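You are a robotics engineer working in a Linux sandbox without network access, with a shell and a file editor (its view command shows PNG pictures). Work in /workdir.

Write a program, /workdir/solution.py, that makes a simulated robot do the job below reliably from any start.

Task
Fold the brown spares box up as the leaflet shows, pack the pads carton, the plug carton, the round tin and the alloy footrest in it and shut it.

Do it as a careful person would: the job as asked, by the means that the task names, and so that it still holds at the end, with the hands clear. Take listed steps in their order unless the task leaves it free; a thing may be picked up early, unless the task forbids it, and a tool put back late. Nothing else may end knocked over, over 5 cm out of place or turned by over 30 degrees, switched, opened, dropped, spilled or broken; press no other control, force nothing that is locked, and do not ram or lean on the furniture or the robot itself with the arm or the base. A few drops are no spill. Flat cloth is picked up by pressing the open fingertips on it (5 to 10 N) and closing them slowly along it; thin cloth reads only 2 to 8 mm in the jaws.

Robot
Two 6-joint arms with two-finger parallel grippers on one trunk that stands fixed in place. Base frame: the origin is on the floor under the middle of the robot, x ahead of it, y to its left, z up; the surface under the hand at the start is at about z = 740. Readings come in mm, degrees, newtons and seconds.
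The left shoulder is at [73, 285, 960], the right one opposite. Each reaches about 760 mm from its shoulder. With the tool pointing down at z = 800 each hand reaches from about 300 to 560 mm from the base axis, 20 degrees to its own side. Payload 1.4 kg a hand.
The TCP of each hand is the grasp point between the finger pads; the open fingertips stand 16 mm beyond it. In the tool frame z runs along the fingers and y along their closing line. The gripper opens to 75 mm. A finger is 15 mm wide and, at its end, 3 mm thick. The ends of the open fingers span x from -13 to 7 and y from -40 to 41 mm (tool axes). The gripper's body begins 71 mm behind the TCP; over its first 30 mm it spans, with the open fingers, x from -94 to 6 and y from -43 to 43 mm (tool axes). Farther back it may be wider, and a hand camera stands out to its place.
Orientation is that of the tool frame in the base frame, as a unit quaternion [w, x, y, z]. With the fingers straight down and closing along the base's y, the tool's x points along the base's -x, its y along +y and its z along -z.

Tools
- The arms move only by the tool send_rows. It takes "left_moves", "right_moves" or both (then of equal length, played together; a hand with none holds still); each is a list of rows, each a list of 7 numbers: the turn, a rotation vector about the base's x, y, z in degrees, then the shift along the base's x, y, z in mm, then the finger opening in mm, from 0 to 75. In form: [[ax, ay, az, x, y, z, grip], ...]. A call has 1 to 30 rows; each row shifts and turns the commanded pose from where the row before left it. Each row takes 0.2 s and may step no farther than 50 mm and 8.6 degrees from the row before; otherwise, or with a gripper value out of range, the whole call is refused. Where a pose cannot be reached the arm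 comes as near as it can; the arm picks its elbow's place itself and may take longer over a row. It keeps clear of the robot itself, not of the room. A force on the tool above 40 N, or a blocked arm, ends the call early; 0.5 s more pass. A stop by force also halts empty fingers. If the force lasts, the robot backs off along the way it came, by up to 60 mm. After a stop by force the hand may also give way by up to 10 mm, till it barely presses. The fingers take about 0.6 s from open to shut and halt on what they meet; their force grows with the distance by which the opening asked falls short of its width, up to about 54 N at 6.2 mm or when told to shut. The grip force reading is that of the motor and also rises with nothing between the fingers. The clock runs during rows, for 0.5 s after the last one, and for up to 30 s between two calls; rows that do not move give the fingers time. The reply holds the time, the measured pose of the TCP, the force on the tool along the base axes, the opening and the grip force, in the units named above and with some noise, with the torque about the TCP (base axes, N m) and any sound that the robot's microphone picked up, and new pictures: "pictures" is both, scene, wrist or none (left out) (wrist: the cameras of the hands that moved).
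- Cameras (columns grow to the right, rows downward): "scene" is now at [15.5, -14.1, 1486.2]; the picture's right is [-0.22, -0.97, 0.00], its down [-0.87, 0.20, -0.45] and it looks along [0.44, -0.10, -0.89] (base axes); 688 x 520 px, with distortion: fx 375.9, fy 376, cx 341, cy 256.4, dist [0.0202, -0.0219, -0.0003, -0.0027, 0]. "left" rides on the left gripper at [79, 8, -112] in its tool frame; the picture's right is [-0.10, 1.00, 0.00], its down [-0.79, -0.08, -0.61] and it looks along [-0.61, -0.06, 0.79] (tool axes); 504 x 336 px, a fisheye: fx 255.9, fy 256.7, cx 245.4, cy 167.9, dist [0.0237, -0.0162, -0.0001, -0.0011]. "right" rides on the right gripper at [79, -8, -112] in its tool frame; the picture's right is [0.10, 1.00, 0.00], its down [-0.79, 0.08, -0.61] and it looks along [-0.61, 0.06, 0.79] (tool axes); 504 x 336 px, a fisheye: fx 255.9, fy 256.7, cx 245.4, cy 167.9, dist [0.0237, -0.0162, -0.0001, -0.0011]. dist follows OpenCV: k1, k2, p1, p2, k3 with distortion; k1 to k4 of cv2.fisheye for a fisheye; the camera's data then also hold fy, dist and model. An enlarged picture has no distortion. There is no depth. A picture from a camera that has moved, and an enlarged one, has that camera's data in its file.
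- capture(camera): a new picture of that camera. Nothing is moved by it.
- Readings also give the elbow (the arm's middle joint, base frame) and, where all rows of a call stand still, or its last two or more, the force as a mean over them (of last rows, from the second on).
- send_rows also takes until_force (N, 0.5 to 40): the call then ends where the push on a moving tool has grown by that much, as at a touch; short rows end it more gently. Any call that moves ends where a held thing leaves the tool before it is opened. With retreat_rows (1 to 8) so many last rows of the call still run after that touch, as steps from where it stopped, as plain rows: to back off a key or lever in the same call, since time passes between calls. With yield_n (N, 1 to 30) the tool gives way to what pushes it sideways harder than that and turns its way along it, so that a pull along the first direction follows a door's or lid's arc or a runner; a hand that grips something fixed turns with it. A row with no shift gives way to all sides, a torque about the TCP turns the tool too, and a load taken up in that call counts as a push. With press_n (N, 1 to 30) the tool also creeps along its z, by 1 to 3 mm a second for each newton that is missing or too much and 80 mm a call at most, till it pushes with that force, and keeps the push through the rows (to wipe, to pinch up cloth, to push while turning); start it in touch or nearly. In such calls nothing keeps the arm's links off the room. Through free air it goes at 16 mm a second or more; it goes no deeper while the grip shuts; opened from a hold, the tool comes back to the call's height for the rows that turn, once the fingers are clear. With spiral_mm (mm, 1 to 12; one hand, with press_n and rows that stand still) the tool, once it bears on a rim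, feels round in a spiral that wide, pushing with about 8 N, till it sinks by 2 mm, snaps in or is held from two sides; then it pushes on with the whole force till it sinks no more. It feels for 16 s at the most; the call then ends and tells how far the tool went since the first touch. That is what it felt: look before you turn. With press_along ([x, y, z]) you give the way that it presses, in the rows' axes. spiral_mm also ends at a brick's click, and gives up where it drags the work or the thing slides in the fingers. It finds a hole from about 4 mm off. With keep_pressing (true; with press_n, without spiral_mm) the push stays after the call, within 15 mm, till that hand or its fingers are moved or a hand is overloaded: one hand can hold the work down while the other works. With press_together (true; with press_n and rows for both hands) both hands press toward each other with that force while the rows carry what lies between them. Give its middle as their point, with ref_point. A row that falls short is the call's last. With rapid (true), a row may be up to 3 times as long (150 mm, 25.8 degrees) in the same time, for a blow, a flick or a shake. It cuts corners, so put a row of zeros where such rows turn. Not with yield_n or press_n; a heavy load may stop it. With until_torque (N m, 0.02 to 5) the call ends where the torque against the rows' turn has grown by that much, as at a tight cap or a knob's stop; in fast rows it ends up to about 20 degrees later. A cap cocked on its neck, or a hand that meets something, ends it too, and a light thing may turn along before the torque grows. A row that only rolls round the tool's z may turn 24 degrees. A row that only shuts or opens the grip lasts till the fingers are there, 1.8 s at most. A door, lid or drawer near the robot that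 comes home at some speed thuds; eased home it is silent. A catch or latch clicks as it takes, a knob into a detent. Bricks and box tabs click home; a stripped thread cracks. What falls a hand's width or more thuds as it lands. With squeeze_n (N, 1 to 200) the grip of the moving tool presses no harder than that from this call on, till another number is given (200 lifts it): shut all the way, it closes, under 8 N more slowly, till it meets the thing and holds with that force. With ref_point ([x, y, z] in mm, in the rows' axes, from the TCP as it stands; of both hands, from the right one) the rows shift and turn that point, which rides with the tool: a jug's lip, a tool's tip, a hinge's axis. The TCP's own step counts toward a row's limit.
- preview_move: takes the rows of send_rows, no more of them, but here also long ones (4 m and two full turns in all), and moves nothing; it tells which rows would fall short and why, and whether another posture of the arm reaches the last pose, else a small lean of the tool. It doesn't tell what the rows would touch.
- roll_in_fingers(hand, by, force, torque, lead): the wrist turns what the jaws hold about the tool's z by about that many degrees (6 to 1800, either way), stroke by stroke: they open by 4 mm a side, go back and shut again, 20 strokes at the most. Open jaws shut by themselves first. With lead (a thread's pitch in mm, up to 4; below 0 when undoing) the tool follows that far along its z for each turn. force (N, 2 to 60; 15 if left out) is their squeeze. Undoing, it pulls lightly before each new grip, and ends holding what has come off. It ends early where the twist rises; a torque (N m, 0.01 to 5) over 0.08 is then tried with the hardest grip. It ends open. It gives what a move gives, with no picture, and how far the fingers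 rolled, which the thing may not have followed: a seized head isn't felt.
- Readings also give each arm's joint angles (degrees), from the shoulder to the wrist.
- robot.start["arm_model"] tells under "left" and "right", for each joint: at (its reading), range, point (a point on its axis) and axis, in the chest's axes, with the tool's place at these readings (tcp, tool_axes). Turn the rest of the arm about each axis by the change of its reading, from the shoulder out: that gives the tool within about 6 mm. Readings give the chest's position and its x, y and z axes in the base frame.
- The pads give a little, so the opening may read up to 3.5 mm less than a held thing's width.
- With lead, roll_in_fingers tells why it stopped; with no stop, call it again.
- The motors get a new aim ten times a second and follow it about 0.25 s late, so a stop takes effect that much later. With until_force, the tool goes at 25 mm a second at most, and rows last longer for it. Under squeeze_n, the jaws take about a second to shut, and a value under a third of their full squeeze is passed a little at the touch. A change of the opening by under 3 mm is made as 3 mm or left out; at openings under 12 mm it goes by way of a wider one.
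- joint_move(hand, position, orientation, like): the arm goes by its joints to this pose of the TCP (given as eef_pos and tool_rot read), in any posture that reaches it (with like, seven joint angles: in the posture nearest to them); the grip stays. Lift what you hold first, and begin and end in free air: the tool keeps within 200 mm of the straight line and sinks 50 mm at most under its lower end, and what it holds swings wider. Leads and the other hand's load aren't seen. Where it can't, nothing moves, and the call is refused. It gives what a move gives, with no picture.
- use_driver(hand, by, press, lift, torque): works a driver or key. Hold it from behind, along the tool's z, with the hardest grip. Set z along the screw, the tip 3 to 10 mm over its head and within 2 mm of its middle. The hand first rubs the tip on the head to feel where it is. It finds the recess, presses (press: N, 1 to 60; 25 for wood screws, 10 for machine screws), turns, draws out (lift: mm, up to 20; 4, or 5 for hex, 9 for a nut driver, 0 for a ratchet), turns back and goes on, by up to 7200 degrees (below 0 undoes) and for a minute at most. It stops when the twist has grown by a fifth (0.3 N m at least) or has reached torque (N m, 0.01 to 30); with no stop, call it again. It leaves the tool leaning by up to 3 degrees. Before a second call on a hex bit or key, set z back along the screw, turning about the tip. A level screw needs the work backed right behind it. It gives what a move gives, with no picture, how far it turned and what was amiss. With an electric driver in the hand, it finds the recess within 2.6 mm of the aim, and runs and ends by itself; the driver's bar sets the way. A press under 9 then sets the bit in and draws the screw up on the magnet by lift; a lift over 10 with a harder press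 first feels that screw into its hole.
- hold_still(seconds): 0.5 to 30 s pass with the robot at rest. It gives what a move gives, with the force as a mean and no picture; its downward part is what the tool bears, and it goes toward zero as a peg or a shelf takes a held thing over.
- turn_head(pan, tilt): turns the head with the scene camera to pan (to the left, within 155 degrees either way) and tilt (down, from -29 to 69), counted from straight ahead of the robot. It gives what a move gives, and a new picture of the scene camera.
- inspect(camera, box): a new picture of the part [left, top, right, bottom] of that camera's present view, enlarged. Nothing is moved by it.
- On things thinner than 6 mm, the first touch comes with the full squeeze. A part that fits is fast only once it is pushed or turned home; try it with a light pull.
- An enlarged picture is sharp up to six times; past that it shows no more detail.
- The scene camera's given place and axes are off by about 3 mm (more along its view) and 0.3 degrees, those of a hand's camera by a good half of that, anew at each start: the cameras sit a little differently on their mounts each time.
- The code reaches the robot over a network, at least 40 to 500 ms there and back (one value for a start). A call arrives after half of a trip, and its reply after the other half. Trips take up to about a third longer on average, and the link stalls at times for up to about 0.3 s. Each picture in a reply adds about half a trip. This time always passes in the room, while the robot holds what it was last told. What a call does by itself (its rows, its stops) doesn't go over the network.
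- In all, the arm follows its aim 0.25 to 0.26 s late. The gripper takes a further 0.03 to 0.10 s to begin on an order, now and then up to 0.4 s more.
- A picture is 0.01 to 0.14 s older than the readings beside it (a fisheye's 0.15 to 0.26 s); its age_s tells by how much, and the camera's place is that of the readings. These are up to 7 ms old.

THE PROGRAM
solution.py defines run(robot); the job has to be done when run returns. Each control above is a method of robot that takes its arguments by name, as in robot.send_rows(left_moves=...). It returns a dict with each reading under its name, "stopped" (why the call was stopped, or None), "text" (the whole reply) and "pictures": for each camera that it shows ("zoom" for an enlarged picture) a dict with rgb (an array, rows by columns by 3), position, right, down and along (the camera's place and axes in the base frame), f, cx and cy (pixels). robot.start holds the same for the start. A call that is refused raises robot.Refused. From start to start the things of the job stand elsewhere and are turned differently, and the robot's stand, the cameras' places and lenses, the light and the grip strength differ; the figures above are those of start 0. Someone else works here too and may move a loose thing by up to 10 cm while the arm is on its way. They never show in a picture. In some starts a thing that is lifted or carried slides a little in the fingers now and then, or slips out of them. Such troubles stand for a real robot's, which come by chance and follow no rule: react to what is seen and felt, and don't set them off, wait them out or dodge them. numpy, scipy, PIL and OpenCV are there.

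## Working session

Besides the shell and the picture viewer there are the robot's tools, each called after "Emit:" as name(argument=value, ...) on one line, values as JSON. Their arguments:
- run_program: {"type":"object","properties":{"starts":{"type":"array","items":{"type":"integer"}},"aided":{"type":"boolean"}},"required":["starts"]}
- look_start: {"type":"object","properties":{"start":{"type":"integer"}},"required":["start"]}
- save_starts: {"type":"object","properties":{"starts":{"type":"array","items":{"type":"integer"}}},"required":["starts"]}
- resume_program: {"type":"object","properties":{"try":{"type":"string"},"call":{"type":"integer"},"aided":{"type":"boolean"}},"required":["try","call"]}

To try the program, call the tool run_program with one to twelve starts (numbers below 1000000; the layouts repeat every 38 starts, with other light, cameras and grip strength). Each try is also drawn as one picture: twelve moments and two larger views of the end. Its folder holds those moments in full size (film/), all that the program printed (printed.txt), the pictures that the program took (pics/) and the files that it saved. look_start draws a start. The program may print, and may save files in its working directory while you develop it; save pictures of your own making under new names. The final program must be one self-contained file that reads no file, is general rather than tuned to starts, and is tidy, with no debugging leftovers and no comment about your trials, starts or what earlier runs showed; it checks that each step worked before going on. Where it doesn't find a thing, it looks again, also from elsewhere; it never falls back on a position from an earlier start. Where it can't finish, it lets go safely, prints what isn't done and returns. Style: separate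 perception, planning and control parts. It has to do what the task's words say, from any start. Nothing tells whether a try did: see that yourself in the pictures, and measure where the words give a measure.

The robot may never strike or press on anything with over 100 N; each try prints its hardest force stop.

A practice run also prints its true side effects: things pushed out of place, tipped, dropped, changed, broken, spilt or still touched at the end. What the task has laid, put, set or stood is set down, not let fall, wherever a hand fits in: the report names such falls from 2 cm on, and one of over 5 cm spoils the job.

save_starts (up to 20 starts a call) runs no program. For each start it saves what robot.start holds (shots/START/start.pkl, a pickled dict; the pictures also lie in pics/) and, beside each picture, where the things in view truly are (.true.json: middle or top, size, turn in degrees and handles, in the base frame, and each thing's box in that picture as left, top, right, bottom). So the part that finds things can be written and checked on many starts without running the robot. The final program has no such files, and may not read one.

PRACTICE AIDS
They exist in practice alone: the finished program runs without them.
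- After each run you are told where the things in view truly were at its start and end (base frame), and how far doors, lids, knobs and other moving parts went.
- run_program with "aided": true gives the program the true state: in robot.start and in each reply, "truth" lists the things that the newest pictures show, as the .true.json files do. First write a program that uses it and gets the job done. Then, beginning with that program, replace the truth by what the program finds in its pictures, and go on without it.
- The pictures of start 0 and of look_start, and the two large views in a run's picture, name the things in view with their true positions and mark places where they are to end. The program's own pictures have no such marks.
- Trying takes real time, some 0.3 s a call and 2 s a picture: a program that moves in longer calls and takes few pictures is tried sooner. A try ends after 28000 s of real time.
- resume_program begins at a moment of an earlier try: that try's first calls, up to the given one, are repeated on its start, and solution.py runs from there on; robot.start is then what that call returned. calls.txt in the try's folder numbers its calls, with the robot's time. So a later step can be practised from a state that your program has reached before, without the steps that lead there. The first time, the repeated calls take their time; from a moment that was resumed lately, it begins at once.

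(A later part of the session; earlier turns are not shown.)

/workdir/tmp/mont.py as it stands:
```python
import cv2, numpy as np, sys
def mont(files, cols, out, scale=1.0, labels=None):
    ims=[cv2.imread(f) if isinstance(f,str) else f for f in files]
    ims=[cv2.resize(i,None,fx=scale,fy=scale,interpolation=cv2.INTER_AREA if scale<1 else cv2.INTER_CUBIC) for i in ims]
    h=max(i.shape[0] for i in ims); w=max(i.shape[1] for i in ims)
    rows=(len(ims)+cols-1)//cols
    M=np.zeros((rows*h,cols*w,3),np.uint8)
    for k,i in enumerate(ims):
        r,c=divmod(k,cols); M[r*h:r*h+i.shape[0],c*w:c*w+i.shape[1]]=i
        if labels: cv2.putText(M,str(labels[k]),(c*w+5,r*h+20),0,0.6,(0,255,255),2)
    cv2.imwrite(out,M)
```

```bash
cd /workdir; cat lib/d_control.py lib/e_eyes.py
```

```text
# ======================================================================
# Control: the two arms
# ======================================================================

STIFFNESS = vec(80, 80, 80, 22, 15, 15)
FRICTION_LAG = vec(0.33, 1.1, 0.8, 0.7, 0.55, 0.55)
WRIST_DELAY = vec(0, 0, 0, 0.17, 0.16, 0.13)
ROW_TIME = 0.2


class Failure(Exception):
    """A step cannot be done or did not work."""


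class PoseError:
    """Learns how the true tool pose differs from the one read: joint offsets, sag, play, and the seat of base and hand."""

    SPREADS = np.r_[[1.5] * 6, 0.01, 0.08, 0.12, 0.25, 0.4, 0.2, [0.05] * 6, [2.5] * 3, [0.25] * 3, [6.0] * 3,
                    0.4, 0.6, 0.3]
    TYPICAL = np.r_[[0.0] * 6, 0, 0.03, 0.1, 0.35, 0.4, 0, -0.14, -0.03, 0, 0, -0.13, -0.1, [0.0] * 9, 0, -1.1, 0]
    MASSES = ((1, 1, vec(0, 0, 132), 1.5), (2, 2, vec(122, 0, 55), 1.0), (3, 3, vec(50, 0, 20), 0.5),
              (4, 4, vec(0, 0, -40), 0.4), (5, 4, vec(80, 0, -50), 0.7))

    def __init__(self, kin):
        self.kin = kin
        self.mean, self.cov = self.TYPICAL.copy(), np.diag(self.SPREADS ** 2)

    def gravity(self, q):
        motions, torques = self.kin.links(q), np.zeros(6)
        for link, origin, offset, mass in self.MASSES:
            centre = apply(motions[link], self.kin.points[origin] + offset)
            for j in range(link + 1):
                axis, arm = motions[j][:3, :3] @ self.kin.axes[j], centre - apply(motions[j], self.kin.points[j])
                torques[j] += (axis[1] * arm[0] - axis[0] * arm[1]) * 9.81e-3 * mass
        return torques

    def basis(self, q, heading):
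        jac, tool = self.kin.jacobian(q), self.kin.forward(q)
        swing = np.radians(np.cross(np.eye(3), tool[:3, 3] - self.kin.base)).T
        return np.c_[jac, jac * self.gravity(q), jac * heading, np.kron(np.eye(2), tool[:3, :3]),
                     np.block([[np.eye(3), swing], [np.zeros((3, 3)), np.eye(3)]])]

    def true_pose(self, q, heading):
        """The joints' share of the error is applied exactly, the seats' share to first order."""
        m = self.mean
        tool = self.kin.forward(q + m[:6] + m[6:12] * self.gravity(q) + m[12:18] * heading)
        return frame(pos=m[24:27]) @ about(self.kin.base, m[27:30], 1.0) @ tool @ frame(turn(m[21:24]), m[18:21])

    def spreads(self, q):
        basis = self.basis(q, np.zeros(6))
        variance = np.diag(basis @ self.cov @ basis.T)
        return np.sqrt(variance[:3].max()) + 1.0, np.sqrt(variance[3:].max()) + 0.3

    def learn(self, q, heading, seen, cov, centre, doubt):
        """seen: the tool's pose as a picture of the box gives it; doubt: covariance of the box's x, y and yaw.
        Returns the box's share of the miss, and the doubt that is left."""
        expected, size = self.true_pose(q, heading), len(self.mean)
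        miss = np.r_[seen[:3, 3] - expected[:3, 3], rotvec(seen[:3, :3] @ expected[:3, :3].T)]
        swing = np.r_[np.radians(np.cross(Z, seen[:3, 3] - centre)), Z]
        basis = np.c_[self.basis(q, heading), -np.eye(6)[:, :2], -swing]
        prior = block_diag(self.cov, doubt)
        noise = cov + np.diag([0.6 ** 2] * 3 + [0.12 ** 2] * 3)
        gain = prior @ basis.T @ np.linalg.inv(basis @ prior @ basis.T + noise)
        step, left = gain @ miss, prior - gain @ basis @ prior
        self.mean, self.cov, self.miss = self.mean + step[:size], left[:size, :size], miss
        return step[size:], left[size:, size:]


def read_pose(reply, name):
    w, x, y, z = reply[name + "_tool_rot"]
    return frame(Rotation.from_quat([x, y, z, w]).as_matrix(), reply[name + "_eef_pos"])


class Arm:
    """One arm's state: what it was told (aim), what it is meant to reach (goal) and where it truly is (pose)."""

    def __init__(self, name, start):
        self.name, self.side = name, 1 if name == "left" else -1
        self.kin = Kinematics(start["arm_model"][name], vec(*start["chest position"]))
        self.error = PoseError(self.kin)
        self.mount = inverse(read_pose(start, name)) @ View(start["pictures"][name]).given
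        self.heading, self.trim = np.zeros((2, 6))
        self.q = self.kin.solve(read_pose(start, name))[0]
        self.read(start)
        self.grip = float(np.clip(self.opening, 0, 75))
        self.forget_aim()

    def read(self, reply):
        q = self.kin.solve(read_pose(reply, self.name))[0]
        self.heading = np.clip(self.heading + (q - self.q) / 0.4, -1, 1)
        self.q, self.opening = q, reply[self.name + "_opening"]
        self.force = vec(*reply[self.name + "_ft_force"])

    def forget_aim(self):
        """After a stop the robot holds the pose that it has reached."""
        self.aim, self.goal_q, self.goal = self.kin.forward(self.q), self.q, self.pose
        self.lead, self.push = np.zeros((2, 6))

    @property
    def pose(self):
        return self.error.true_pose(self.q, self.heading)

    def joints_for(self, pose):
        """The readings at which the tool truly has this pose."""
        wanted = pose
        for _ in range(3):
            q, margin = self.kin.solve(wanted)
            wanted = pose @ inverse(self.error.true_pose(q, np.zeros(6))) @ self.kin.forward(q)
        return self.kin.solve(wanted)

    def margin(self, pose):
        return self.joints_for(pose)[1]

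    def hulls(self, pose, opening):
        """Hand and arm as convex point sets, with the tool at this pose."""
        return [apply(pose, part) for part in hand_parts(opening)] + arm_parts(self.kin, self.kin.solve(pose)[0])

    def give(self, q, push):
        """By how many degrees the joints yield while the tool exerts this force (N) and torque (N m)."""
        jac = self.kin.jacobian(q)
        return np.degrees((np.degrees(jac[:3].T @ push[:3]) / 1000 + jac[3:].T @ push[3:]) / STIFFNESS)

    def sample(self, steps, speed):
        """Joint angles, opening and push for each row along straight legs between the waypoints."""
        samples, pose, grip, push = [], self.goal, self.grip, self.push
        for step in steps:
            shift, angle = distance(pose, step.pose)
            target = grip if step.grip is None else step.grip
            count = int(np.ceil(max(shift / (ROW_TIME * speed), angle / min(6.0, 0.06 * speed), abs(target - grip) / 25,
                                    np.linalg.norm((step.push - push)[:3]) / 5, step.wait / ROW_TIME, 0.5) - 1e-6))
            for share in np.arange(1, count + 1) / count:
                q, margin = self.joints_for(blend(pose, step.pose, share))
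                if margin < -1:
                    raise Failure("the %s arm cannot reach %s" % (self.name, np.round(step.pose[:3, 3])))
                samples.append((q, grip + (target - grip) * share, push + (step.push - push) * share))
            pose, grip, push = step.pose, target, step.push
        return samples

    def rows(self, samples):
        """The samples as rows, led ahead by the friction's lag, the wrist's delay and the yield under the push."""
        rows, samples = [], samples + samples[-1:]
        for n, (q, self.grip, self.push) in enumerate(samples):
            rate = (samples[min(n + 1, len(samples) - 1)][0] - self.goal_q) / (2 * ROW_TIME)
            self.lead = np.clip(self.lead + (q - self.goal_q) / 0.15, -1, 1)
            self.goal_q = q
            command = q + FRICTION_LAG * self.lead + WRIST_DELAY * rate + self.trim + self.give(q, self.push)
            aim = self.kin.forward(np.clip(command, *self.kin.limits.T))
            row = np.r_[rotvec(aim[:3, :3] @ self.aim[:3, :3].T), aim[:3, 3] - self.aim[:3, 3]]
            row /= max(1.0, np.linalg.norm(row[:3]) / 8.55, np.linalg.norm(row[3:]) / 49.5)
            self.aim = frame(turn(row[:3]) @ self.aim[:3, :3], self.aim[:3, 3] + row[3:])
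            rows.append([*map(float, row), float(np.clip(self.grip, 0, 75))])
        self.goal = self.error.true_pose(self.goal_q, np.zeros(6))
        return rows


class Step:
    """A waypoint: true tool pose, finger opening (None: unchanged), the force that a point of the tool pushes with,
    a further torque, and the least time for the leg."""

    def __init__(self, pose, grip=None, push=(0, 0, 0), at=(0, 0, 16), torque=(0, 0, 0), wait=0.0):
        self.pose, self.grip, self.wait = pose, grip, wait
        self.push = np.r_[push, np.cross(pose[:3, :3] @ at, push) / 1000 + torque]


class Rig:
    """Sends paths to the robot and keeps both arms' state."""

    def __init__(self, robot):
        self.robot = robot
        self.left, self.right = Arm("left", robot.start), Arm("right", robot.start)
        self.arms = (self.left, self.right)
        self.reply = robot.start

    def other(self, arm):
        return self.right if arm is self.left else self.left

    def take(self, reply):
        self.reply = reply
        for arm in self.arms:
            if arm.name + "_eef_pos" in reply:
                arm.read(reply)
        return reply

    def move(self, arm, *steps, **options):
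        return self.move_both({arm: steps}, **options)

    def move_both(self, paths, speed=150.0, free=False, **options):
        """Follow the waypoints at speed mm a second; free: they end in free air, where the miss trims the joints.
        Returns why the robot stopped early, or None."""
        plans = {arm: arm.sample([s if isinstance(s, Step) else Step(s) for s in steps], speed)
                 for arm, steps in paths.items()}
        length = max(len(samples) for samples in plans.values())
        for part in np.array_split(np.arange(length), int(np.ceil(length / 29))):
            moves = {arm.name + "_moves": arm.rows([samples[min(n, len(samples) - 1)] for n in part])
                     for arm, samples in plans.items()}
            reply = self.take(self.robot.send_rows(**moves, **options))
            if reply["stopped"]:
                for arm in self.arms:
                    arm.forget_aim()
                return reply["stopped"]
        for arm in plans if free else ():
            arm.trim = np.clip(arm.trim + 0.3 * np.clip(arm.goal_q - arm.q, -0.8, 0.8), -1.0, 1.0)
        return None


# ======================================================================
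# Looking: the cameras, tied to one world frame
# ======================================================================

DOWN = np.diag([-1.0, 1.0, -1.0])


class Eyes:
    """Takes pictures. The world frame is the scene camera's, levelled on the flat blank."""

    def __init__(self, rig):
        self.rig, self.robot = rig, rig.robot
        self.level, self.box, self.doubt = np.eye(4), None, np.zeros((3, 3))
        self.overview = View(rig.robot.start["pictures"]["scene"])

    def scene(self, reply=None):
        reply = reply or self.robot.capture(camera="scene")
        self.overview = View(reply["pictures"]["scene"])
        self.overview.pose = self.level @ self.overview.given
        return self.overview

    def zoom(self, points, margin=8):
        """An enlarged scene picture that holds the points."""
        self.overview.pose = self.level @ self.overview.given
        pixels = self.overview.project(points)
        low = np.maximum(pixels.min(0) - margin, 0)
        high = np.minimum(pixels.max(0) + margin, self.overview.size - 1)
        view = View(self.robot.inspect(camera="scene", box=[int(v) for v in (*low, *high)])["pictures"]["zoom"])
        view.pose = self.level @ view.given
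        return view

    def wrist(self, arm):
        view = View(self.robot.capture(camera=arm.name)["pictures"][arm.name])
        view.pose = arm.pose @ arm.mount
        return view

    def robot_hulls(self, viewer=None):
        """Convex point sets that cover both arms, without the camera that is looking."""
        hulls = []
        for arm in self.rig.arms:
            parts = hand_parts(arm.opening)
            hulls += [apply(arm.pose, part) for part in (parts[:3] if arm is viewer else parts)]
            if arm is not viewer:
                hulls += arm_parts(arm.kin, arm.q)
        return hulls

    def blocker(self, viewer=None, margin=4.0):
        hulls = self.robot_hulls(viewer)
        fixed = None if viewer is None else (viewer.pose @ viewer.mount)[:3, 3]

        def blocked(points, eye):
            if fixed is not None:
                return hidden_by(hulls, points + fixed - eye, fixed, margin)
            return hidden_by(hulls, points, eye, margin) | (points[:, 0] < PLATE_SHADOW)
        return blocked

    def level_on(self, box):
        """Take the flat blank as the measure of the bench's height and tilt. Returns the Box."""
        view = self.zoom(box_points(box))
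        fit = Fit(view, box, dict(x=10, y=10, yaw=3, z=5, roll=0.3, pitch=0.3), blocked=self.blocker()).run(18)
        if fit.support < 0.7:
            raise Failure("the flat blank is not seen clearly")
        eye, centre = view.pose[:3, 3], fit.box.pose[:3, 3]
        x, y, _ = centre + (centre - eye) * (TABLE_Z - centre[2]) / (centre[2] - eye[2])
        flat = Box(x, y, fit.box["yaw"])
        self.level = flat.pose @ inverse(fit.box.pose) @ self.level
        self.box = flat
        return flat

    def touched(self, shift=4.0, angle=1.5):
        """The box may have slid by about this much."""
        self.doubt = self.doubt + np.diag([shift, shift, angle]) ** 2

    def look(self, arm, **folds):
        """From one wrist picture, update the box (folds: the spreads of uncertain creases) and the arm's pose error.
        Returns whether the picture served."""
        view, box = self.wrist(arm), self.box
        shift, angle = arm.error.spreads(arm.q)
        shift, angle = np.hypot(shift, self.doubt[0, 0] ** 0.5), np.hypot(angle, self.doubt[2, 2] ** 0.5)
        fit = Fit(view, box, folds, (2 * shift, 2 * angle), self.blocker(arm), arm.pose[:3, 3])
        self.fit = fit.run(min(30.0, 4 + 1.2 * shift + 6 * angle))
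        if fit.support < 0.7 or fit.count < 50:
            return False
        step, self.doubt = arm.error.learn(arm.q, arm.heading, fit.camera @ inverse(arm.mount), fit.cov[-6:, -6:],
                                           box.pose[:3, 3], self.doubt)
        self.box = fit.box.changed(x=box["x"] + step[0], y=box["y"] + step[1], yaw=box["yaw"] + step[2])
        arm.goal = arm.error.true_pose(arm.goal_q, np.zeros(6))
        return True


def box_points(box, names=PANELS):
    frames = box.frames()
    return np.concatenate([apply(frames[n], np.c_[PANELS[n].outline, np.zeros(len(PANELS[n].outline))]) for n in names])
```

```bash
cd /workdir; cat lib/c_vision.py; cat exp/common.py exp/e3.py exp/e4.py
```

```text
# ======================================================================
# Perception: the box
# ======================================================================

def in_polygon(points, polygon):
    x, y = points[:, :1], points[:, 1:2]
    a, b = polygon, np.roll(polygon, -1, 0)
    dy = np.where(b[:, 1] == a[:, 1], 1e-9, b[:, 1] - a[:, 1])
    crossing = ((a[:, 1] > y) != (b[:, 1] > y)) & (x < a[:, 0] + (y - a[:, 1]) * (b[:, 0] - a[:, 0]) / dy)
    return crossing.sum(1) % 2 == 1


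def cut_edges(spacing=4.0):
    """Points along the blank's cut edges: panel, place and outward normal."""
    rows = []
    loops = [(n, p.outline, set(p.creases) | {len(p.outline) - 1}, 1) for n, p in enumerate(PANELS.values())]
    loops += [(0, slot, set(), -1) for slot in SLOTS]
    for n, loop, skip, sense in loops:
        for k, (a, b) in enumerate(zip(loop, np.roll(loop, -1, 0))):
            length = np.linalg.norm(b - a)
            if k in skip or length < 7:
                continue
            normal = vec(b[1] - a[1], a[0] - b[0]) / length
            if in_polygon(np.array([(a + b) / 2 + 0.1 * normal]), loop)[0]:
                normal = -normal
            for s in np.linspace(2.5, length - 2.5, int(length / spacing)):
                rows.append([n, *(a + (b - a) * s / length), *(sense * normal)])
    rows = np.array(rows)
    return rows[:, 0].astype(int), rows[:, 1:3], rows[:, 3:5]


EDGE_PANEL, EDGE_POINT, EDGE_NORMAL = cut_edges()


def cast(frames, eye, points):
    """For rays from the eye through the points: the first panel met (-1: none) and how far along (1: at the point)."""
    nearest, which = np.full(len(points), np.inf), np.full(len(points), -1)
    for n, (name, panel) in enumerate(PANELS.items()):
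        back = inverse(frames[name])
        start, ends = apply(back, eye), apply(back, points)
        level = CARD if start[2] > CARD / 2 else 0.0
        share = (level - start[2]) / np.where(ends[:, 2] == start[2], 1e-9, ends[:, 2] - start[2])
        hits = start[:2] + share[:, None] * (ends[:, :2] - start[:2])
        met = (share > 0) & (share < nearest) & in_polygon(hits, panel.outline)
        if panel.parent is None:
            met &= ~(in_polygon(hits, SLOTS[0]) | in_polygon(hits, SLOTS[1]))
        nearest[met], which[met] = share[met], n
    return which, nearest


def brownness(rgb):
    """High on the card, low on the bench, the robot and the leaflet."""
    r, g, b = cv2.split(cv2.GaussianBlur(rgb.astype(np.float32), (0, 0), 0.6))
    return (r - b) + 0.35 * g


def card_mask(rgb):
    r, g, b = cv2.split(cv2.GaussianBlur(rgb.astype(np.float32), (0, 0), 0.8))
    total = r + g + b + 20
    warm = (r - b) / total
    warm -= np.median(warm)
    return (warm > 0.055) & (g > 0.66 * r) & (g < 1.02 * r) & (b > 0.3 * g) & (total > 110)


def top_view(view, image, x_range, y_range, z, scale):
    """The picture laid onto a level plane: rows along x, columns along y, scale px per mm."""
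    xs, ys = np.meshgrid(np.arange(*x_range, 1 / scale), np.arange(*y_range, 1 / scale), indexing="ij")
    pixels = view.project(np.stack([xs, ys, np.full_like(xs, z)], -1))
    return view.sample(image, pixels), view.inside(pixels)


PLATE_SHADOW = 200.0


def find_blank(view):
    """Match the flat blank's outline at every turn. Returns the Box and the share of it that looks like card."""
    scale, x0, y0, half = 0.25, -300.0, -800.0, 100
    card, seen = top_view(view, card_mask(view.rgb).astype(np.float32), (x0, 1200), (y0, 1200), TABLE_Z + CARD, scale)
    seen[:int((PLATE_SHADOW - x0) * scale)] = False
    evidence = np.where(seen, 1.6 * card - 0.6, 0).astype(np.float32)
    best = None
    for yaw in np.arange(-180, 180, 2.0):
        shape = np.zeros((2 * half + 1, 2 * half + 1), np.float32)
        for panel in PANELS.values():
            corners = (panel.outline @ turn(Z, yaw)[:2, :2].T * scale + half)[:, ::-1]
            cv2.fillPoly(shape, [np.round(corners * 16).astype(np.int32)], 1.0, shift=4)
        rim = cv2.dilate(shape, np.ones((7, 7))) - shape
        scores = cv2.matchTemplate(evidence, shape - rim, cv2.TM_CCORR)
        _, score, _, (col, row) = cv2.minMaxLoc(scores)
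        if best is None or score > best[0]:
            patch = np.s_[row:row + 2 * half + 1, col:col + 2 * half + 1]
            share = (card[patch] * seen[patch] * shape).sum() / shape.sum()
            best = score, Box(x0 + (row + half) / scale, y0 + (col + half) / scale, yaw), share
    return best[1:]


class Fit:
    """Fits the box's cut edges to a picture. free: the box's unknowns with their spreads;
    camera: the spreads (mm, degrees) of the camera's own pose, if that is unknown too."""

    def __init__(self, view, box, free=None, camera=None, blocked=None, pivot=None):
        self.view, self.start, self.blocked = view, box, blocked
        self.names = list(free or {})
        spreads = [free[name] for name in self.names]
        self.spreads = vec(*spreads, *(np.repeat(camera, 3) if camera else ()))
        self.values = np.zeros(len(self.spreads))
        self.pivot = view.pose[:3, 3] if pivot is None else pivot
        self.image = brownness(view.rgb)
        self.support, self.count, self.errors = 0.0, 0, self.spreads

    def unpack(self, values):
        box = self.start.changed(**{n: self.start[n] + v for n, v in zip(self.names, values)})
        rest = values[len(self.names):]
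        if len(rest) == 0:
            return box, self.view.pose
        return box, frame(pos=rest[:3]) @ about(self.pivot, rest[3:], 1.0) @ self.view.pose

    @staticmethod
    def place(box, panels, points):
        frames = np.array(list(box.frames().values()))[panels]
        return np.einsum("nij,nj->ni", frames[:, :3, :3], points) + frames[:, :3, 3]

    def outline(self, box, camera):
        """The edge points that show against the bench: panel, place on the blank, pixel, and normal in the picture."""
        frames, eye = box.frames(), camera[:3, 3]
        above = vec(*[apply(inverse(f), eye)[2] > CARD / 2 for f in frames.values()])
        local = np.c_[EDGE_POINT, CARD * above[EDGE_PANEL]]
        outward = np.c_[EDGE_NORMAL, np.zeros(len(local))]
        points = self.place(box, EDGE_PANEL, local)
        pixels = self.view.project(points, camera)
        along = self.view.project(self.place(box, EDGE_PANEL, local + np.cross(outward, Z)), camera) - pixels
        across = self.view.project(self.place(box, EDGE_PANEL, local + outward), camera) - pixels
        normals = along[:, ::-1] * (1, -1) / np.maximum(np.linalg.norm(along, axis=1, keepdims=True), 1e-6)
        width = (normals * across).sum(1)
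        normals *= np.sign(width)[:, None]
        ok = self.view.inside(pixels, 4) & (np.abs(width) > 0.25 * np.linalg.norm(along, axis=1))
        ok &= cast(frames, eye, self.place(box, EDGE_PANEL, local - outward))[0] == EDGE_PANEL
        for step in (1.0, 4.0):
            ok &= cast(frames, eye, self.place(box, EDGE_PANEL, local + step * outward))[0] < 0
        if self.blocked is not None:
            ok &= ~self.blocked(points, eye)
        return EDGE_PANEL[ok], local[ok], pixels[ok], normals[ok]

    def search(self, pixels, normals, reach):
        """Along each normal, the offset of the best step from card to bench, and its strength."""
        steps = np.arange(-reach - 2, reach + 2.01, 0.5)
        profile = self.view.sample(self.image, pixels[:, None] + steps[None, :, None] * normals[:, None])
        fall = profile[:, :-4] - profile[:, 4:]
        offsets = steps[2:-2]
        best = np.argmax((fall * np.exp(-0.5 * (offsets / (1.2 * reach)) ** 2))[:, 1:-1], axis=1) + 1
        rows = np.arange(len(best))
        left, mid, right = fall[rows, best - 1], fall[rows, best], fall[rows, best + 1]
        shift = np.clip((left - right) / np.minimum(2 * (left - 2 * mid + right), -1e-6), -1, 1)
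        return offsets[best] + 0.5 * shift, mid

    def run(self, reach):
        """Refine, starting with a search of reach pixels to either side."""
        while True:
            box, camera = self.unpack(self.values)
            panels, local, pixels, normals = self.outline(box, camera)
            if len(panels) < 8:
                self.support, self.count = 0.0, 0
                break
            offsets, strength = self.search(pixels, normals, reach)
            strong = strength > max(6.0, 0.25 * np.percentile(strength, 80))
            slopes = []
            for nudge in 0.05 * np.eye(len(self.values)):
                other, eye = self.unpack(self.values + nudge)
                slopes.append(((self.view.project(self.place(other, panels, local), eye) - pixels) * normals).sum(1))
            slopes, step = np.array(slopes).T / 0.05, np.zeros(len(self.values))
            for width in (0.6, 0.35, 0.25, 0.25):
                misses = offsets - slopes @ step
                weights = strong / (1 + (misses / (width * reach)) ** 2) ** 2 / max(1.0, 0.25 * reach) ** 2
                normal = slopes.T @ (weights[:, None] * slopes) + np.diag(self.spreads ** -2.0)
                step = np.linalg.solve(normal, slopes.T @ (weights * offsets) - self.values / self.spreads ** 2)
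            self.values = self.values + step
            self.cov = np.linalg.inv(normal)
            self.errors = np.sqrt(np.diag(self.cov))
            self.good = strong & (np.abs(offsets - slopes @ step) < 1.5)
            self.panels, self.pixels = panels, pixels + offsets[:, None] * normals
            self.support, self.count = self.good.mean(), int(self.good.sum())
            if reach <= 3:
                break
            reach = max(3.0, 0.65 * reach)
        self.box, self.camera = self.unpack(self.values)
        return self


# ---------------------------------------------------------------- development helpers
import json, time
np.set_printoptions(linewidth=220, suppress=True, precision=1)
LOGF = open('log.txt', 'w')
SHORT = {'left side':'near','right side':'far','left front ear':'near_front','right front ear':'far_front','left back ear':'near_back','right back ear':'far_back','front wall':'front','wall top':'top','inner wall':'inner','back wall':'back','lid':'lid','lid flap':'flap','left lid wing':'near_wing','right lid wing':'far_wing'}
def log(*a):
    LOGF.write(' '.join(str(x) for x in a) + '\n'); LOGF.flush()
def truth_of(reply):
    t = reply.get('truth') or []
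    if isinstance(t, dict): t = t.get('things', [])
    out = {}
    for x in t:
        n = x['name']
        if n == 'brown spares box': out['box'] = (*x['centre'], x['yaw'], x['tilt'])
        elif n[17:] in SHORT and abs(x['now']) > 0.9: out[SHORT[n[17:]]] = x['now']
    return out
def tell(rig, tag, arm=None, box=None, at=(0, 0, 16)):
    s = f"[{rig.reply.get('t')}] {tag}"
    if arm is not None:
        s += f" g {arm.opening} gF {rig.reply.get(arm.name + '_finger_force')} rot {rotvec(arm.pose[:3, :3] @ arm.goal[:3, :3].T)}"
        ref = inverse(box.pose) if box is not None else np.eye(4)
        tip = apply(ref @ arm.pose, at)
        s += f" {arm.name[0]} tip {tip} off {tip - apply(ref @ arm.goal, at)} F {arm.force}"
    log(s, ' '.join(f'{k}={v}' if k != 'box' else '(%d %d %d %d %d)' % v for k, v in truth_of(rig.reply).items()), rig.reply.get('stopped') or '')
def hand(yaw, lean=(0, 0), tip=None, at=(0, 0, 16)):
    """lean: (direction that the fingers point towards, angle from straight down)"""
    rot = turn(vec(sind(lean[0]), -cosd(lean[0]), 0), lean[1]) @ turn(Z, yaw) @ DOWN
    return frame(rot, vec(*tip) - rot @ vec(*at))
PARK = {'left': frame(DOWN, [250, 520, 1000]), 'right': frame(DOWN, [250, -480, 1000])}
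def begin(robot):
    rig = Rig(robot); eyes = Eyes(rig)
    rig.move_both({a: [PARK[a.name]] for a in rig.arms}, speed=220)
    view = eyes.scene(rig.take(robot.turn_head(pan=12, tilt=62)))
    box, share = find_blank(view)
    box = eyes.level_on(box); log('box', box['x'], box['y'], box['yaw'])
    return rig, eyes, box
def look(eyes, a, **folds):
    ok = eyes.look(a, **folds); b = eyes.box
    log('look', a.name, ok, 'n', eyes.fit.count, 'sup %.2f' % eyes.fit.support, 'miss', getattr(a.error, 'miss', None), 'box %.1f %.1f %.1f' % (b['x'], b['y'], b['yaw']), {k: round(b[k], 1) for k in folds})
    return ok
def calibrate(rig, eyes, box):
    B = box.pose
    looks = {'left': [(-20, (0, 15), (20, 120, 110)), (-80, (-90, 30), (-20, 20, 80)), (30, (0, 10), (-40, 200, 80)), (-90, (0, 25), (-120, 60, 70))],
             'right': [(40, (40, 20), (-30, -80, 110)), (90, (0, 30), (-120, 0, 70)), (90, (90, 35), (0, -60, 80)), (0, (60, 25), (-40, -140, 80))]}
    for a in rig.arms:
        for yaw, lean, tip in looks[a.name]:
            rig.move(a, B @ hand(yaw, lean, tip), speed=200)
            look(eyes, a)
        rig.move(a, B @ hand(-60 * a.side, (0, 0), (-100, 60 + 200 * a.side, 170)), speed=200)

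import pickle, base64, io, zlib, os
class Counted:
    def __init__(self, robot, calls=0): self._r, self.calls, self.start, self.Refused = robot, calls, robot.start, robot.Refused
    def __getattr__(self, name):
        f = getattr(self._r, name)
        def g(*a, **k):
            self.calls += 1
            return f(*a, **k)
        return g
def _flat(o, seen):
    if isinstance(o, Counted): return ('@robot',)
    if type(o).__name__ in ('function', 'Fit'): return None
    if isinstance(o, np.ndarray): return None if o.size > 50000 else o
    if globals().get(type(o).__name__) is type(o):
        if id(o) in seen: return ('@ref', id(o))
        seen.add(id(o)); return ('@obj', id(o), type(o).__name__, _flat(o.__dict__, seen))
    if isinstance(o, dict): return {k: _flat(v, seen) for k, v in o.items()}
    if isinstance(o, (list, tuple)): return type(o)(_flat(v, seen) for v in o)
    return o
def _unflat(o, seen, robot):
    if isinstance(o, tuple) and o and isinstance(o[0], str) and o[0][:1] == '@':
        if o[0] == '@robot': return robot
        if o[0] == '@ref': return seen[o[1]]
        x = seen[o[1]] = object.__new__(globals()[o[2]]); x.__dict__.update(_unflat(o[3], seen, robot)); return x
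    if isinstance(o, dict): return {k: _unflat(v, seen, robot) for k, v in o.items()}
    if isinstance(o, (list, tuple)): return type(o)(_unflat(v, seen, robot) for v in o)
    return o
def checkpoint(name, robot, *objs):
    open(f'ck_{name}_{robot.calls}.pkl', 'wb').write(pickle.dumps((robot.calls, _flat(objs, set())))); log('CHECKPOINT', name, robot.calls)
def restore(robot):
    robot.calls, objs = pickle.loads(zlib.decompress(base64.b64decode(CK)))
    return _unflat(objs, {}, robot)
CK = None
DEPTH = dict(near=52.9, far=52.9, near_wing=44.6, far_wing=44.6, flap=44.0)
def crease(box, name, along):
    """frame on the crease: x outward, z up, origin at the bench's level"""
    p = PANELS[name]; side = np.cross(Z, p.outward)
    return box.frames()[p.parent] @ frame(np.c_[p.outward, side, Z], p.hinge * (1, 1, 0) + np.abs(side) * along)
def jaw(C, sense, lean, u, z, at):
    """sense: +1 if the tool's +y finger is the outer one; lean: inward"""
    rot = turn(Y, -lean) @ turn(Z, -90 * sense) @ DOWN
    return C @ frame(rot, vec(u, 0, z) - rot @ vec(*at))
def lever(rig, eyes, a, name, along, sense, phis, squeeze=5, press=12, inset=14):
    d = DEPTH[name]; g = d + inset + 6
    tip = lambda g: vec(1.5, -sense * (g / 2 + 3), 16)
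    C = crease(eyes.box, name, along)
    rig.move(a, Step(jaw(C, sense, -2.7, -inset - 3, 60, tip(g)), g), jaw(C, sense, -2.7, -inset - 3, 25, tip(g))); 
    look(eyes, a); C = crease(eyes.box, name, along); cb = type('B', (), dict(pose=C))
    rig.move(a, jaw(C, sense, -2.7, -inset - 3, 10, tip(g)), speed=60); tell(rig, 'above', a, cb, tip(g))
    rig.move(a, jaw(C, sense, -2.7, -inset - 3, 4, tip(g)), Step(jaw(C, sense, -2.7, -inset - 3, 3, tip(g)), push=-Z * press), speed=40); tell(rig, 'down', a, cb, tip(g))
    g = d + inset
    P = Step(jaw(C, sense, -2.7, -inset - 3, 3, tip(g)), 0, push=-Z * press)
    rig.move(a, P, P, P, squeeze_n=squeeze); tell(rig, 'shut', a, cb, tip(a.opening))
    rig.take(rig.robot.hold_still(seconds=1)); tell(rig, 'wait', a, cb, tip(a.opening))
    inset = np.clip(a.opening - d, 0, 22); last = -2.7
    for phi in phis:
        steps = []
        for p in np.linspace(last, phi, int(np.ceil((phi - last) / 4)) + 1)[1:]:
            g = inset * cosd(p) + np.sqrt(d * d - (inset * sind(p)) ** 2)
            steps.append(Step(jaw(C, sense, p, -inset - 3, 3, tip(g)), push=-Z * press, at=tip(g)))
        last = phi
        rig.move(a, *steps, speed=100); tell(rig, f'phi {phi}', a, cb, tip(a.opening))
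        if phi == 12: rig.robot.inspect(camera=a.name, box=[245 + 60 * sense - 40, 95, 245 + 60 * sense + 40, 155])
        if a.opening < d - 6: break
    P = Step(jaw(C, sense, last, -inset - 3, 3, tip(75)), 75, push=-Z * 6, at=tip(75))
    rig.move(a, P, P); tell(rig, 'open', a, cb, tip(75))
    rig.move(a, jaw(C, sense, last, -inset - 3, 5, tip(75)), jaw(C, sense, last, -inset - 3, 25, tip(75)), jaw(C, sense, 0, -inset - 3, 70, tip(75))); tell(rig, 'up')
    eyes.box = eyes.box.changed(**{name: truth_of(rig.reply).get(name, 0)}); eyes.touched()
def run(robot):
    robot = Counted(robot)
    rig, eyes, box = restore(robot)
    L, R = rig.arms
    rig.take(robot.capture(camera='scene'))
    lever(rig, eyes, L, 'far', 20, 1, (2, 7, 12, 16, 20, 24, 28, 32, 38, 45), squeeze=12, press=22)
    lever(rig, eyes, L, 'far', 20, 1, (2, 12.1, 20, 28, 36, 45, 55), squeeze=7, press=18)
    rig.take(robot.hold_still(seconds=5)); tell(rig, 'later')
    checkpoint('lifted', robot, rig, eyes, box)
DEPTH = dict(near=52.9, far=52.9, near_wing=44.6, far_wing=44.6, flap=44.0)
def crease(box, name, along):
    """frame on the crease: x outward, z up, origin at the bench's level"""
    p = PANELS[name]; side = np.cross(Z, p.outward)
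    return box.frames()[p.parent] @ frame(np.c_[p.outward, side, Z], p.hinge * (1, 1, 0) + np.abs(side) * along)
def jaw(C, sense, lean, u, z, at):
    """sense: +1 if the tool's +y finger is the outer one; lean: inward"""
    rot = turn(Y, -lean) @ turn(Z, -90 * sense) @ DOWN
    return C @ frame(rot, vec(u, 0, z) - rot @ vec(*at))
def lever(rig, eyes, a, name, along, sense, phis, squeeze=5, press=12, inset=14):
    d = DEPTH[name]; g = d + inset + 6
    tip = lambda g: vec(1.5, -sense * (g / 2 + 3), 16)
    C = crease(eyes.box, name, along)
    rig.move(a, Step(jaw(C, sense, -2.7, -inset - 3, 60, tip(g)), g), jaw(C, sense, -2.7, -inset - 3, 25, tip(g))); 
    look(eyes, a); C = crease(eyes.box, name, along); cb = type('B', (), dict(pose=C))
    rig.move(a, jaw(C, sense, -2.7, -inset - 3, 10, tip(g)), speed=60); tell(rig, 'above', a, cb, tip(g))
    rig.move(a, jaw(C, sense, -2.7, -inset - 3, 4, tip(g)), Step(jaw(C, sense, -2.7, -inset - 3, 3, tip(g)), push=-Z * press), speed=40); tell(rig, 'down', a, cb, tip(g))
    g = d + inset
    P = Step(jaw(C, sense, -2.7, -inset - 3, 3, tip(g)), 0, push=-Z * press)
    rig.move(a, P, P, P, squeeze_n=squeeze); tell(rig, 'shut', a, cb, tip(a.opening))
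    rig.take(rig.robot.hold_still(seconds=1)); tell(rig, 'wait', a, cb, tip(a.opening))
    inset = np.clip(a.opening - d, 0, 22); last = -2.7
    for phi in phis:
        steps = []
        for p in np.linspace(last, phi, int(np.ceil((phi - last) / 4)) + 1)[1:]:
            g = inset * cosd(p) + np.sqrt(d * d - (inset * sind(p)) ** 2)
            steps.append(Step(jaw(C, sense, p, -inset - 3, 3, tip(g)), push=-Z * press, at=tip(g)))
        last = phi
        rig.move(a, *steps, speed=100); tell(rig, f'phi {phi}', a, cb, tip(a.opening))
        if phi == 12: rig.robot.inspect(camera=a.name, box=[245 + 60 * sense - 40, 95, 245 + 60 * sense + 40, 155])
        if a.opening < d - 6: break
    P = Step(jaw(C, sense, last, -inset - 3, 3, tip(75)), 75, push=-Z * 6, at=tip(75))
    rig.move(a, P, P); tell(rig, 'open', a, cb, tip(75))
    rig.move(a, jaw(C, sense, last, -inset - 3, 5, tip(75)), jaw(C, sense, last, -inset - 3, 25, tip(75)), jaw(C, sense, 0, -inset - 3, 70, tip(75))); tell(rig, 'up')
    eyes.box = eyes.box.changed(**{name: truth_of(rig.reply).get(name, 0)}); eyes.touched()
def run(robot):
    robot = Counted(robot)
    rig, eyes, box = restore(robot)
    a, R = rig.arms
    rig.take(robot.capture(camera='scene'))
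    eyes.box = eyes.box.changed(far=28.7)
    C = crease(eyes.box, 'far', 30); cb = type('B', (), dict(pose=C)); sense = 1
    tip = lambda g: vec(1.5, -sense * (g / 2 + 3), 16)
    I = lambda lean, g, u=-8, z=3, press=0, grip=None: Step(jaw(C, sense, lean, u, z, tip(g)), grip, push=-Z * press, at=tip(g))
    rig.move(a, I(5, 70, z=70, grip=70), I(5, 70, z=40)); look(eyes, a, far=5); C = crease(eyes.box, 'far', 30); cb.pose = C
    rig.move(a, I(0, 70, z=8), I(0, 70, press=10), speed=60); tell(rig, 'down', a, cb, tip(70))
    rig.move(a, I(0, 60, press=12, grip=0), I(0, 52, press=12), I(0, 50, press=12), I(0, 50, press=12), squeeze_n=10); tell(rig, 'shut', a, cb, tip(a.opening))
    g = a.opening
    rig.move(a, I(45, g, press=14), speed=100); tell(rig, 'lever', a, cb, tip(a.opening))
    rig.move(a, I(5, g, press=12), speed=100); tell(rig, 'back', a, cb, tip(a.opening))
    rig.move(a, I(0, 60, press=8, grip=60), I(0, 60, press=8)); tell(rig, 'open', a, cb, tip(a.opening))
    def M(lean, press=5, grip=None, r=6): return Step(jaw(C, sense, lean, -r * sind(lean), 1.4 + r * cosd(lean), (1.5, 0, 16)), grip, push=-Z * press)
    for over, wait in ((45, 0), (45, 15), (62, 0), (68, 0)):
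        g0 = a.opening
        rig.move(a, *[I(-3, g, u=-6, z=4, press=2, grip=g) for g in np.linspace(g0, 20, 4)], M(-3, 0, 8, 10), M(-3, 0, 8, 10), M(-3, 0, 8, 20), M(-3, 0, 0, 20), M(-3, 0, 0, 20), M(-3, 0, 0, 20), squeeze_n=200); tell(rig, 'pinched', a, cb)
        rig.move(a, M(20, 8, r=20), M(over - 15, 8, r=20), M(over, 8, r=20), speed=100); tell(rig, f'over {over}', a, cb)
        if wait: rig.take(robot.hold_still(seconds=wait)); tell(rig, 'waited', a, cb)
        if over > 65: robot.inspect(camera=a.name, box=[60, 0, 440, 280])
        rig.move(a, M(20, 4, r=20), M(-3, 0, r=20), speed=100); tell(rig, f'back', a, cb)
        rig.move(a, *[I(-3, g, u=-6, z=12, grip=g) for g in (20, 40, 40)]); tell(rig, 'open', a, cb, tip(a.opening))
    checkpoint('over', robot, rig, eyes, box)
```

```bash
cd /workdir; cat tmp/viz.py tmp/dev.py tmp/pics.py tmp/fake.py tmp/build.sh; ls runs | tail -20; ls
```

```text
import sys; sys.path.insert(0,'/workdir/tmp')
from dev import *
np.set_printoptions(linewidth=200,suppress=True,precision=1)
ST=startof(31); L,R=Arm('left',ST),Arm('right',ST)
def hand(yaw, lean=(0, 0), tip=None, at=(0, 0, 16)):
    rot = turn(vec(sind(lean[0]), -cosd(lean[0]), 0), lean[1]) @ turn(Z, yaw) @ DOWN
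    return frame(rot, vec(*tip) - rot @ vec(*at))
NAMES=['f-','f+','body','wrist','cam','upper','fore','motors']
def worst(a,b,an=NAMES,bn=NAMES):
    return min((round(gap(p,q)),n,m) for p,n in zip(a,an) for q,m in zip(b,bn))
def slabs(box):
    fr=box.frames()
    return {n:apply(fr[n],np.array([(x,y,z) for x,y in p.outline for z in (0,CARD)])) for n,p in PANELS.items()}
def picture(box,groups,views=((0,90),(0,0),(90,0)),size=420,scale=0.7,centre=None):
    ims=[]; centre=box.pose[:3,3]+(0,0,60) if centre is None else centre
    for az,el in views:
        Rm=turn(Z,az)@turn(Y,el); fwd,right,down=Rm[:,0],-Rm[:,1],-Rm[:,2]
        im=np.full((size,size,3),40,np.uint8); faces=[]
        for hulls,col in [(list(slabs(box).values()),(100,150,190))]+list(zip(groups,[(200,120,120),(120,200,120),(120,120,220)])):
            for h in hulls:
                ch=ConvexHull(h)
                for s,e in zip(ch.simplices,ch.equations):
                    if e[:3]@fwd<-1e-6: faces.append((h[s].mean(0)@fwd,h[s],np.array(col)*(0.55+0.45*abs(e[:3]@unit(-fwd+0.5*right-0.6*down)))))
        for _,p,c in sorted(faces,key=lambda f:-f[0]):
            uv=np.c_[(p-centre)@right,(p-centre)@down]*scale+size/2
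            cv2.fillConvexPoly(im,np.round(uv*8).astype(np.int32),tuple(map(int,c)),cv2.LINE_AA,3)
        ims.append(im)
    return ims
import sys,glob,json,pickle,os
sys.path.insert(0,'/workdir/tmp')
from mont import mont
for f in sorted(glob.glob('/workdir/lib/[a-e]_*.py')): exec(compile(open(f).read(),f,'exec'))
def loadview(base):
    c=json.load(open(base+'.json')); c['rgb']=cv2.imread(base+'.png')[...,::-1].copy(); return View(c)
def startof(s): return pickle.load(open(f'/workdir/shots/{s%38}/start.pkl','rb'))
def truthof(s):
    T={}
    for c in ('scene','left','right'):
        for t in json.load(open(f'/workdir/shots/{s%38}/pics/000_{c}.true.json'))['things']: T[t['name']]=t
    return T
def draw(view,box,cam=None,fit=None,k=1.0,col=(0,255,0)):
    im=cv2.resize(view.rgb[...,::-1].copy(),None,fx=k,fy=k,interpolation=cv2.INTER_CUBIC)
    fr=box.frames()
    for n,p in PANELS.items():
        o=p.outline; pts=np.concatenate([np.linspace(a,b,8) for a,b in zip(o,np.roll(o,-1,0))])
        uv=(view.project(apply(fr[n],np.c_[pts,np.full(len(pts),CARD)]),cam)+0.5)*k-0.5
        cv2.polylines(im,[np.round(np.clip(uv,-5e3,5e3)*8).astype(np.int32)],True,col,1,cv2.LINE_AA,3)
    if fit is not None and fit.count:
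        for p,g in zip(fit.pixels,fit.good): cv2.circle(im,tuple(int(x) for x in (p+0.5)*k),1,(255,255,0) if g else (0,0,255),-1)
    return im
import sys,glob; sys.path.insert(0,'/workdir/tmp')
from mont import mont
import cv2,numpy as np
run=glob.glob(f'/workdir/runs/{int(sys.argv[1].split("_")[0]):03d}_*{sys.argv[1].partition("_")[2]}')[0]; pat=sys.argv[2].split(','); cols=int(sys.argv[3]) if len(sys.argv)>3 else 3; w=int(sys.argv[4]) if len(sys.argv)>4 else 440
fs=sorted({f for p in pat for f in glob.glob(f'{run}/pics/*{p}*.png')})
ims=[]
for f in fs:
    i=cv2.imread(f); i=(255*(i/255.)**0.8).astype(np.uint8); ims.append(cv2.resize(i,None,fx=w/i.shape[1],fy=w/i.shape[1],interpolation=cv2.INTER_AREA))
mont(ims,cols,'/workdir/tmp/o.png',labels=[f.split('/')[-1][:-4] for f in fs]); print(len(fs))
"""dry run of solution.py against an ideal robot that shows a drawn flat blank: catches plain bugs and reach failures"""
import sys,pickle,os,numpy as np,cv2
sys.path.insert(0,'/workdir/tmp')
os.makedirs('/tmp/dry',exist_ok=True); os.chdir('/tmp/dry')
S={}; exec(compile(open('/workdir/solution.py').read(),'solution.py','exec'),S)
import json
from scipy.spatial.transform import Rotation
class Fake:
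    class Refused(Exception): pass
    def __init__(s,n,box=None):
        s.start=pickle.load(open(f'/workdir/shots/{n}/start.pkl','rb'))
        T=[t for t in json.load(open(f'/workdir/shots/{n}/pics/000_scene.true.json'))['things'] if t['name']=='brown spares box'][0]
        s.box=box or S['Box'](*T['centre'][:2],T['yaw']); s.t=0; s.calls=0; s.pics=0
        s.pose={h:S['read_pose'](s.start,h) for h in ('left','right')}; s.open={h:75. for h in s.pose}
        s.mount={h:S['inverse'](s.pose[h])@S['View'](s.start['pictures'][h]).given for h in s.pose}
        s.scene=dict(s.start['pictures']['scene'])
    def reply(s,**pics):
        r=dict(t=round(s.t,1),stopped=None,text='',pictures=pics); s.calls+=1; s.pics+=len(pics)
        for h,T in s.pose.items():
            x,y,z,w=Rotation.from_matrix(T[:3,:3]).as_quat()
            r.update({h+'_eef_pos':T[:3,3].tolist(),h+'_tool_rot':[w,x,y,z],h+'_opening':s.open[h],h+'_ft_force':[0,0,0],h+'_finger_force':0})
        return r
    def render(s,c):
        c=dict(c); c['rgb']=np.full(c['rgb'].shape,60,np.uint8); v=S['View'](c); fr=s.box.frames()
        for n,p in S['PANELS'].items():
            o=p.outline; pts=np.concatenate([np.linspace(a,b,8) for a,b in zip(o,np.roll(o,-1,0))])
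            uv=v.project(S['apply'](fr[n],np.c_[pts,np.full(len(pts),2.8)]))
            cv2.fillPoly(c['rgb'],[np.round(np.clip(uv,-4e3,4e3)*8).astype(np.int32)],(170,135,95),cv2.LINE_8,3)
        return c
    def cam(s,camera):
        if camera=='scene': return s.scene
        T=s.pose[camera]@s.mount[camera]
        return dict(s.start['pictures'][camera],position=T[:3,3],right=T[:3,0],down=T[:3,1],along=T[:3,2])
    def capture(s,camera): s.t+=.5; return s.reply(**{camera:s.render(s.cam(camera))})
    def turn_head(s,pan,tilt):
        R=S['turn'](S['Z'],pan)@S['turn'](S['Y'],tilt); s.scene.update(right=-R[:,1],down=-R[:,2],along=R[:,0]); return s.capture('scene')
    def inspect(s,camera,box):
        c=dict(s.cam(camera)); k=min(688/(box[2]-box[0]),516/(box[3]-box[1])); s.t+=.5
        c.update(f=c['f']*k,cx=344-k*((box[0]+box[2])/2-c['cx']),cy=258-k*((box[1]+box[3])/2-c['cy']),rgb=np.zeros((516,688,3)))
        for x in ('fy','dist','model'): c.pop(x)
        return s.reply(zoom=s.render(c))
    def send_rows(s,left_moves=None,right_moves=None,**k):
        for h,rows in (('left',left_moves),('right',right_moves)):
            if not rows: continue
            assert len(rows)<=30; n=len(rows)
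            for r in rows:
                assert np.linalg.norm(r[:3])<=8.6 and np.linalg.norm(r[3:6])<=50 and 0<=r[6]<=75,r
                s.pose[h]=S['frame'](S['turn'](r[:3])@s.pose[h][:3,:3],s.pose[h][:3,3]+r[3:6]); s.open[h]=r[6]
        s.t+=.2*n+.8; return s.reply()
    def hold_still(s,seconds): s.t+=seconds; return s.reply()
if __name__=='__main__':
    f=Fake(int(sys.argv[1])); S['FRICTION_LAG'][:]=0
    S['run'](f); print('dry run ended: t',round(f.t),'calls',f.calls,'pics',f.pics)
#!/bin/bash
# usage: build.sh experiment.py [checkpoint.pkl]
cd /workdir; cat lib/[a-h]_*.py exp/common.py $1 > solution.py
if [ -n "$2" ]; then python3 -c "
import base64,zlib,sys
print('CK =',repr(base64.b64encode(zlib.compress(open('$2','rb').read())).decode()))" >> solution.py; fi
python3 -m py_compile solution.py
003_start7
004_start7
005_start7
006_start31
006_start35
007_start31
008_start31
009_start31
010_start31
011_start31
012_start31
013_start31
014_start31
015_start31
016_start69
__pycache__
exp
lib
pics
runs
shots
solution.py
start0
tmp
```

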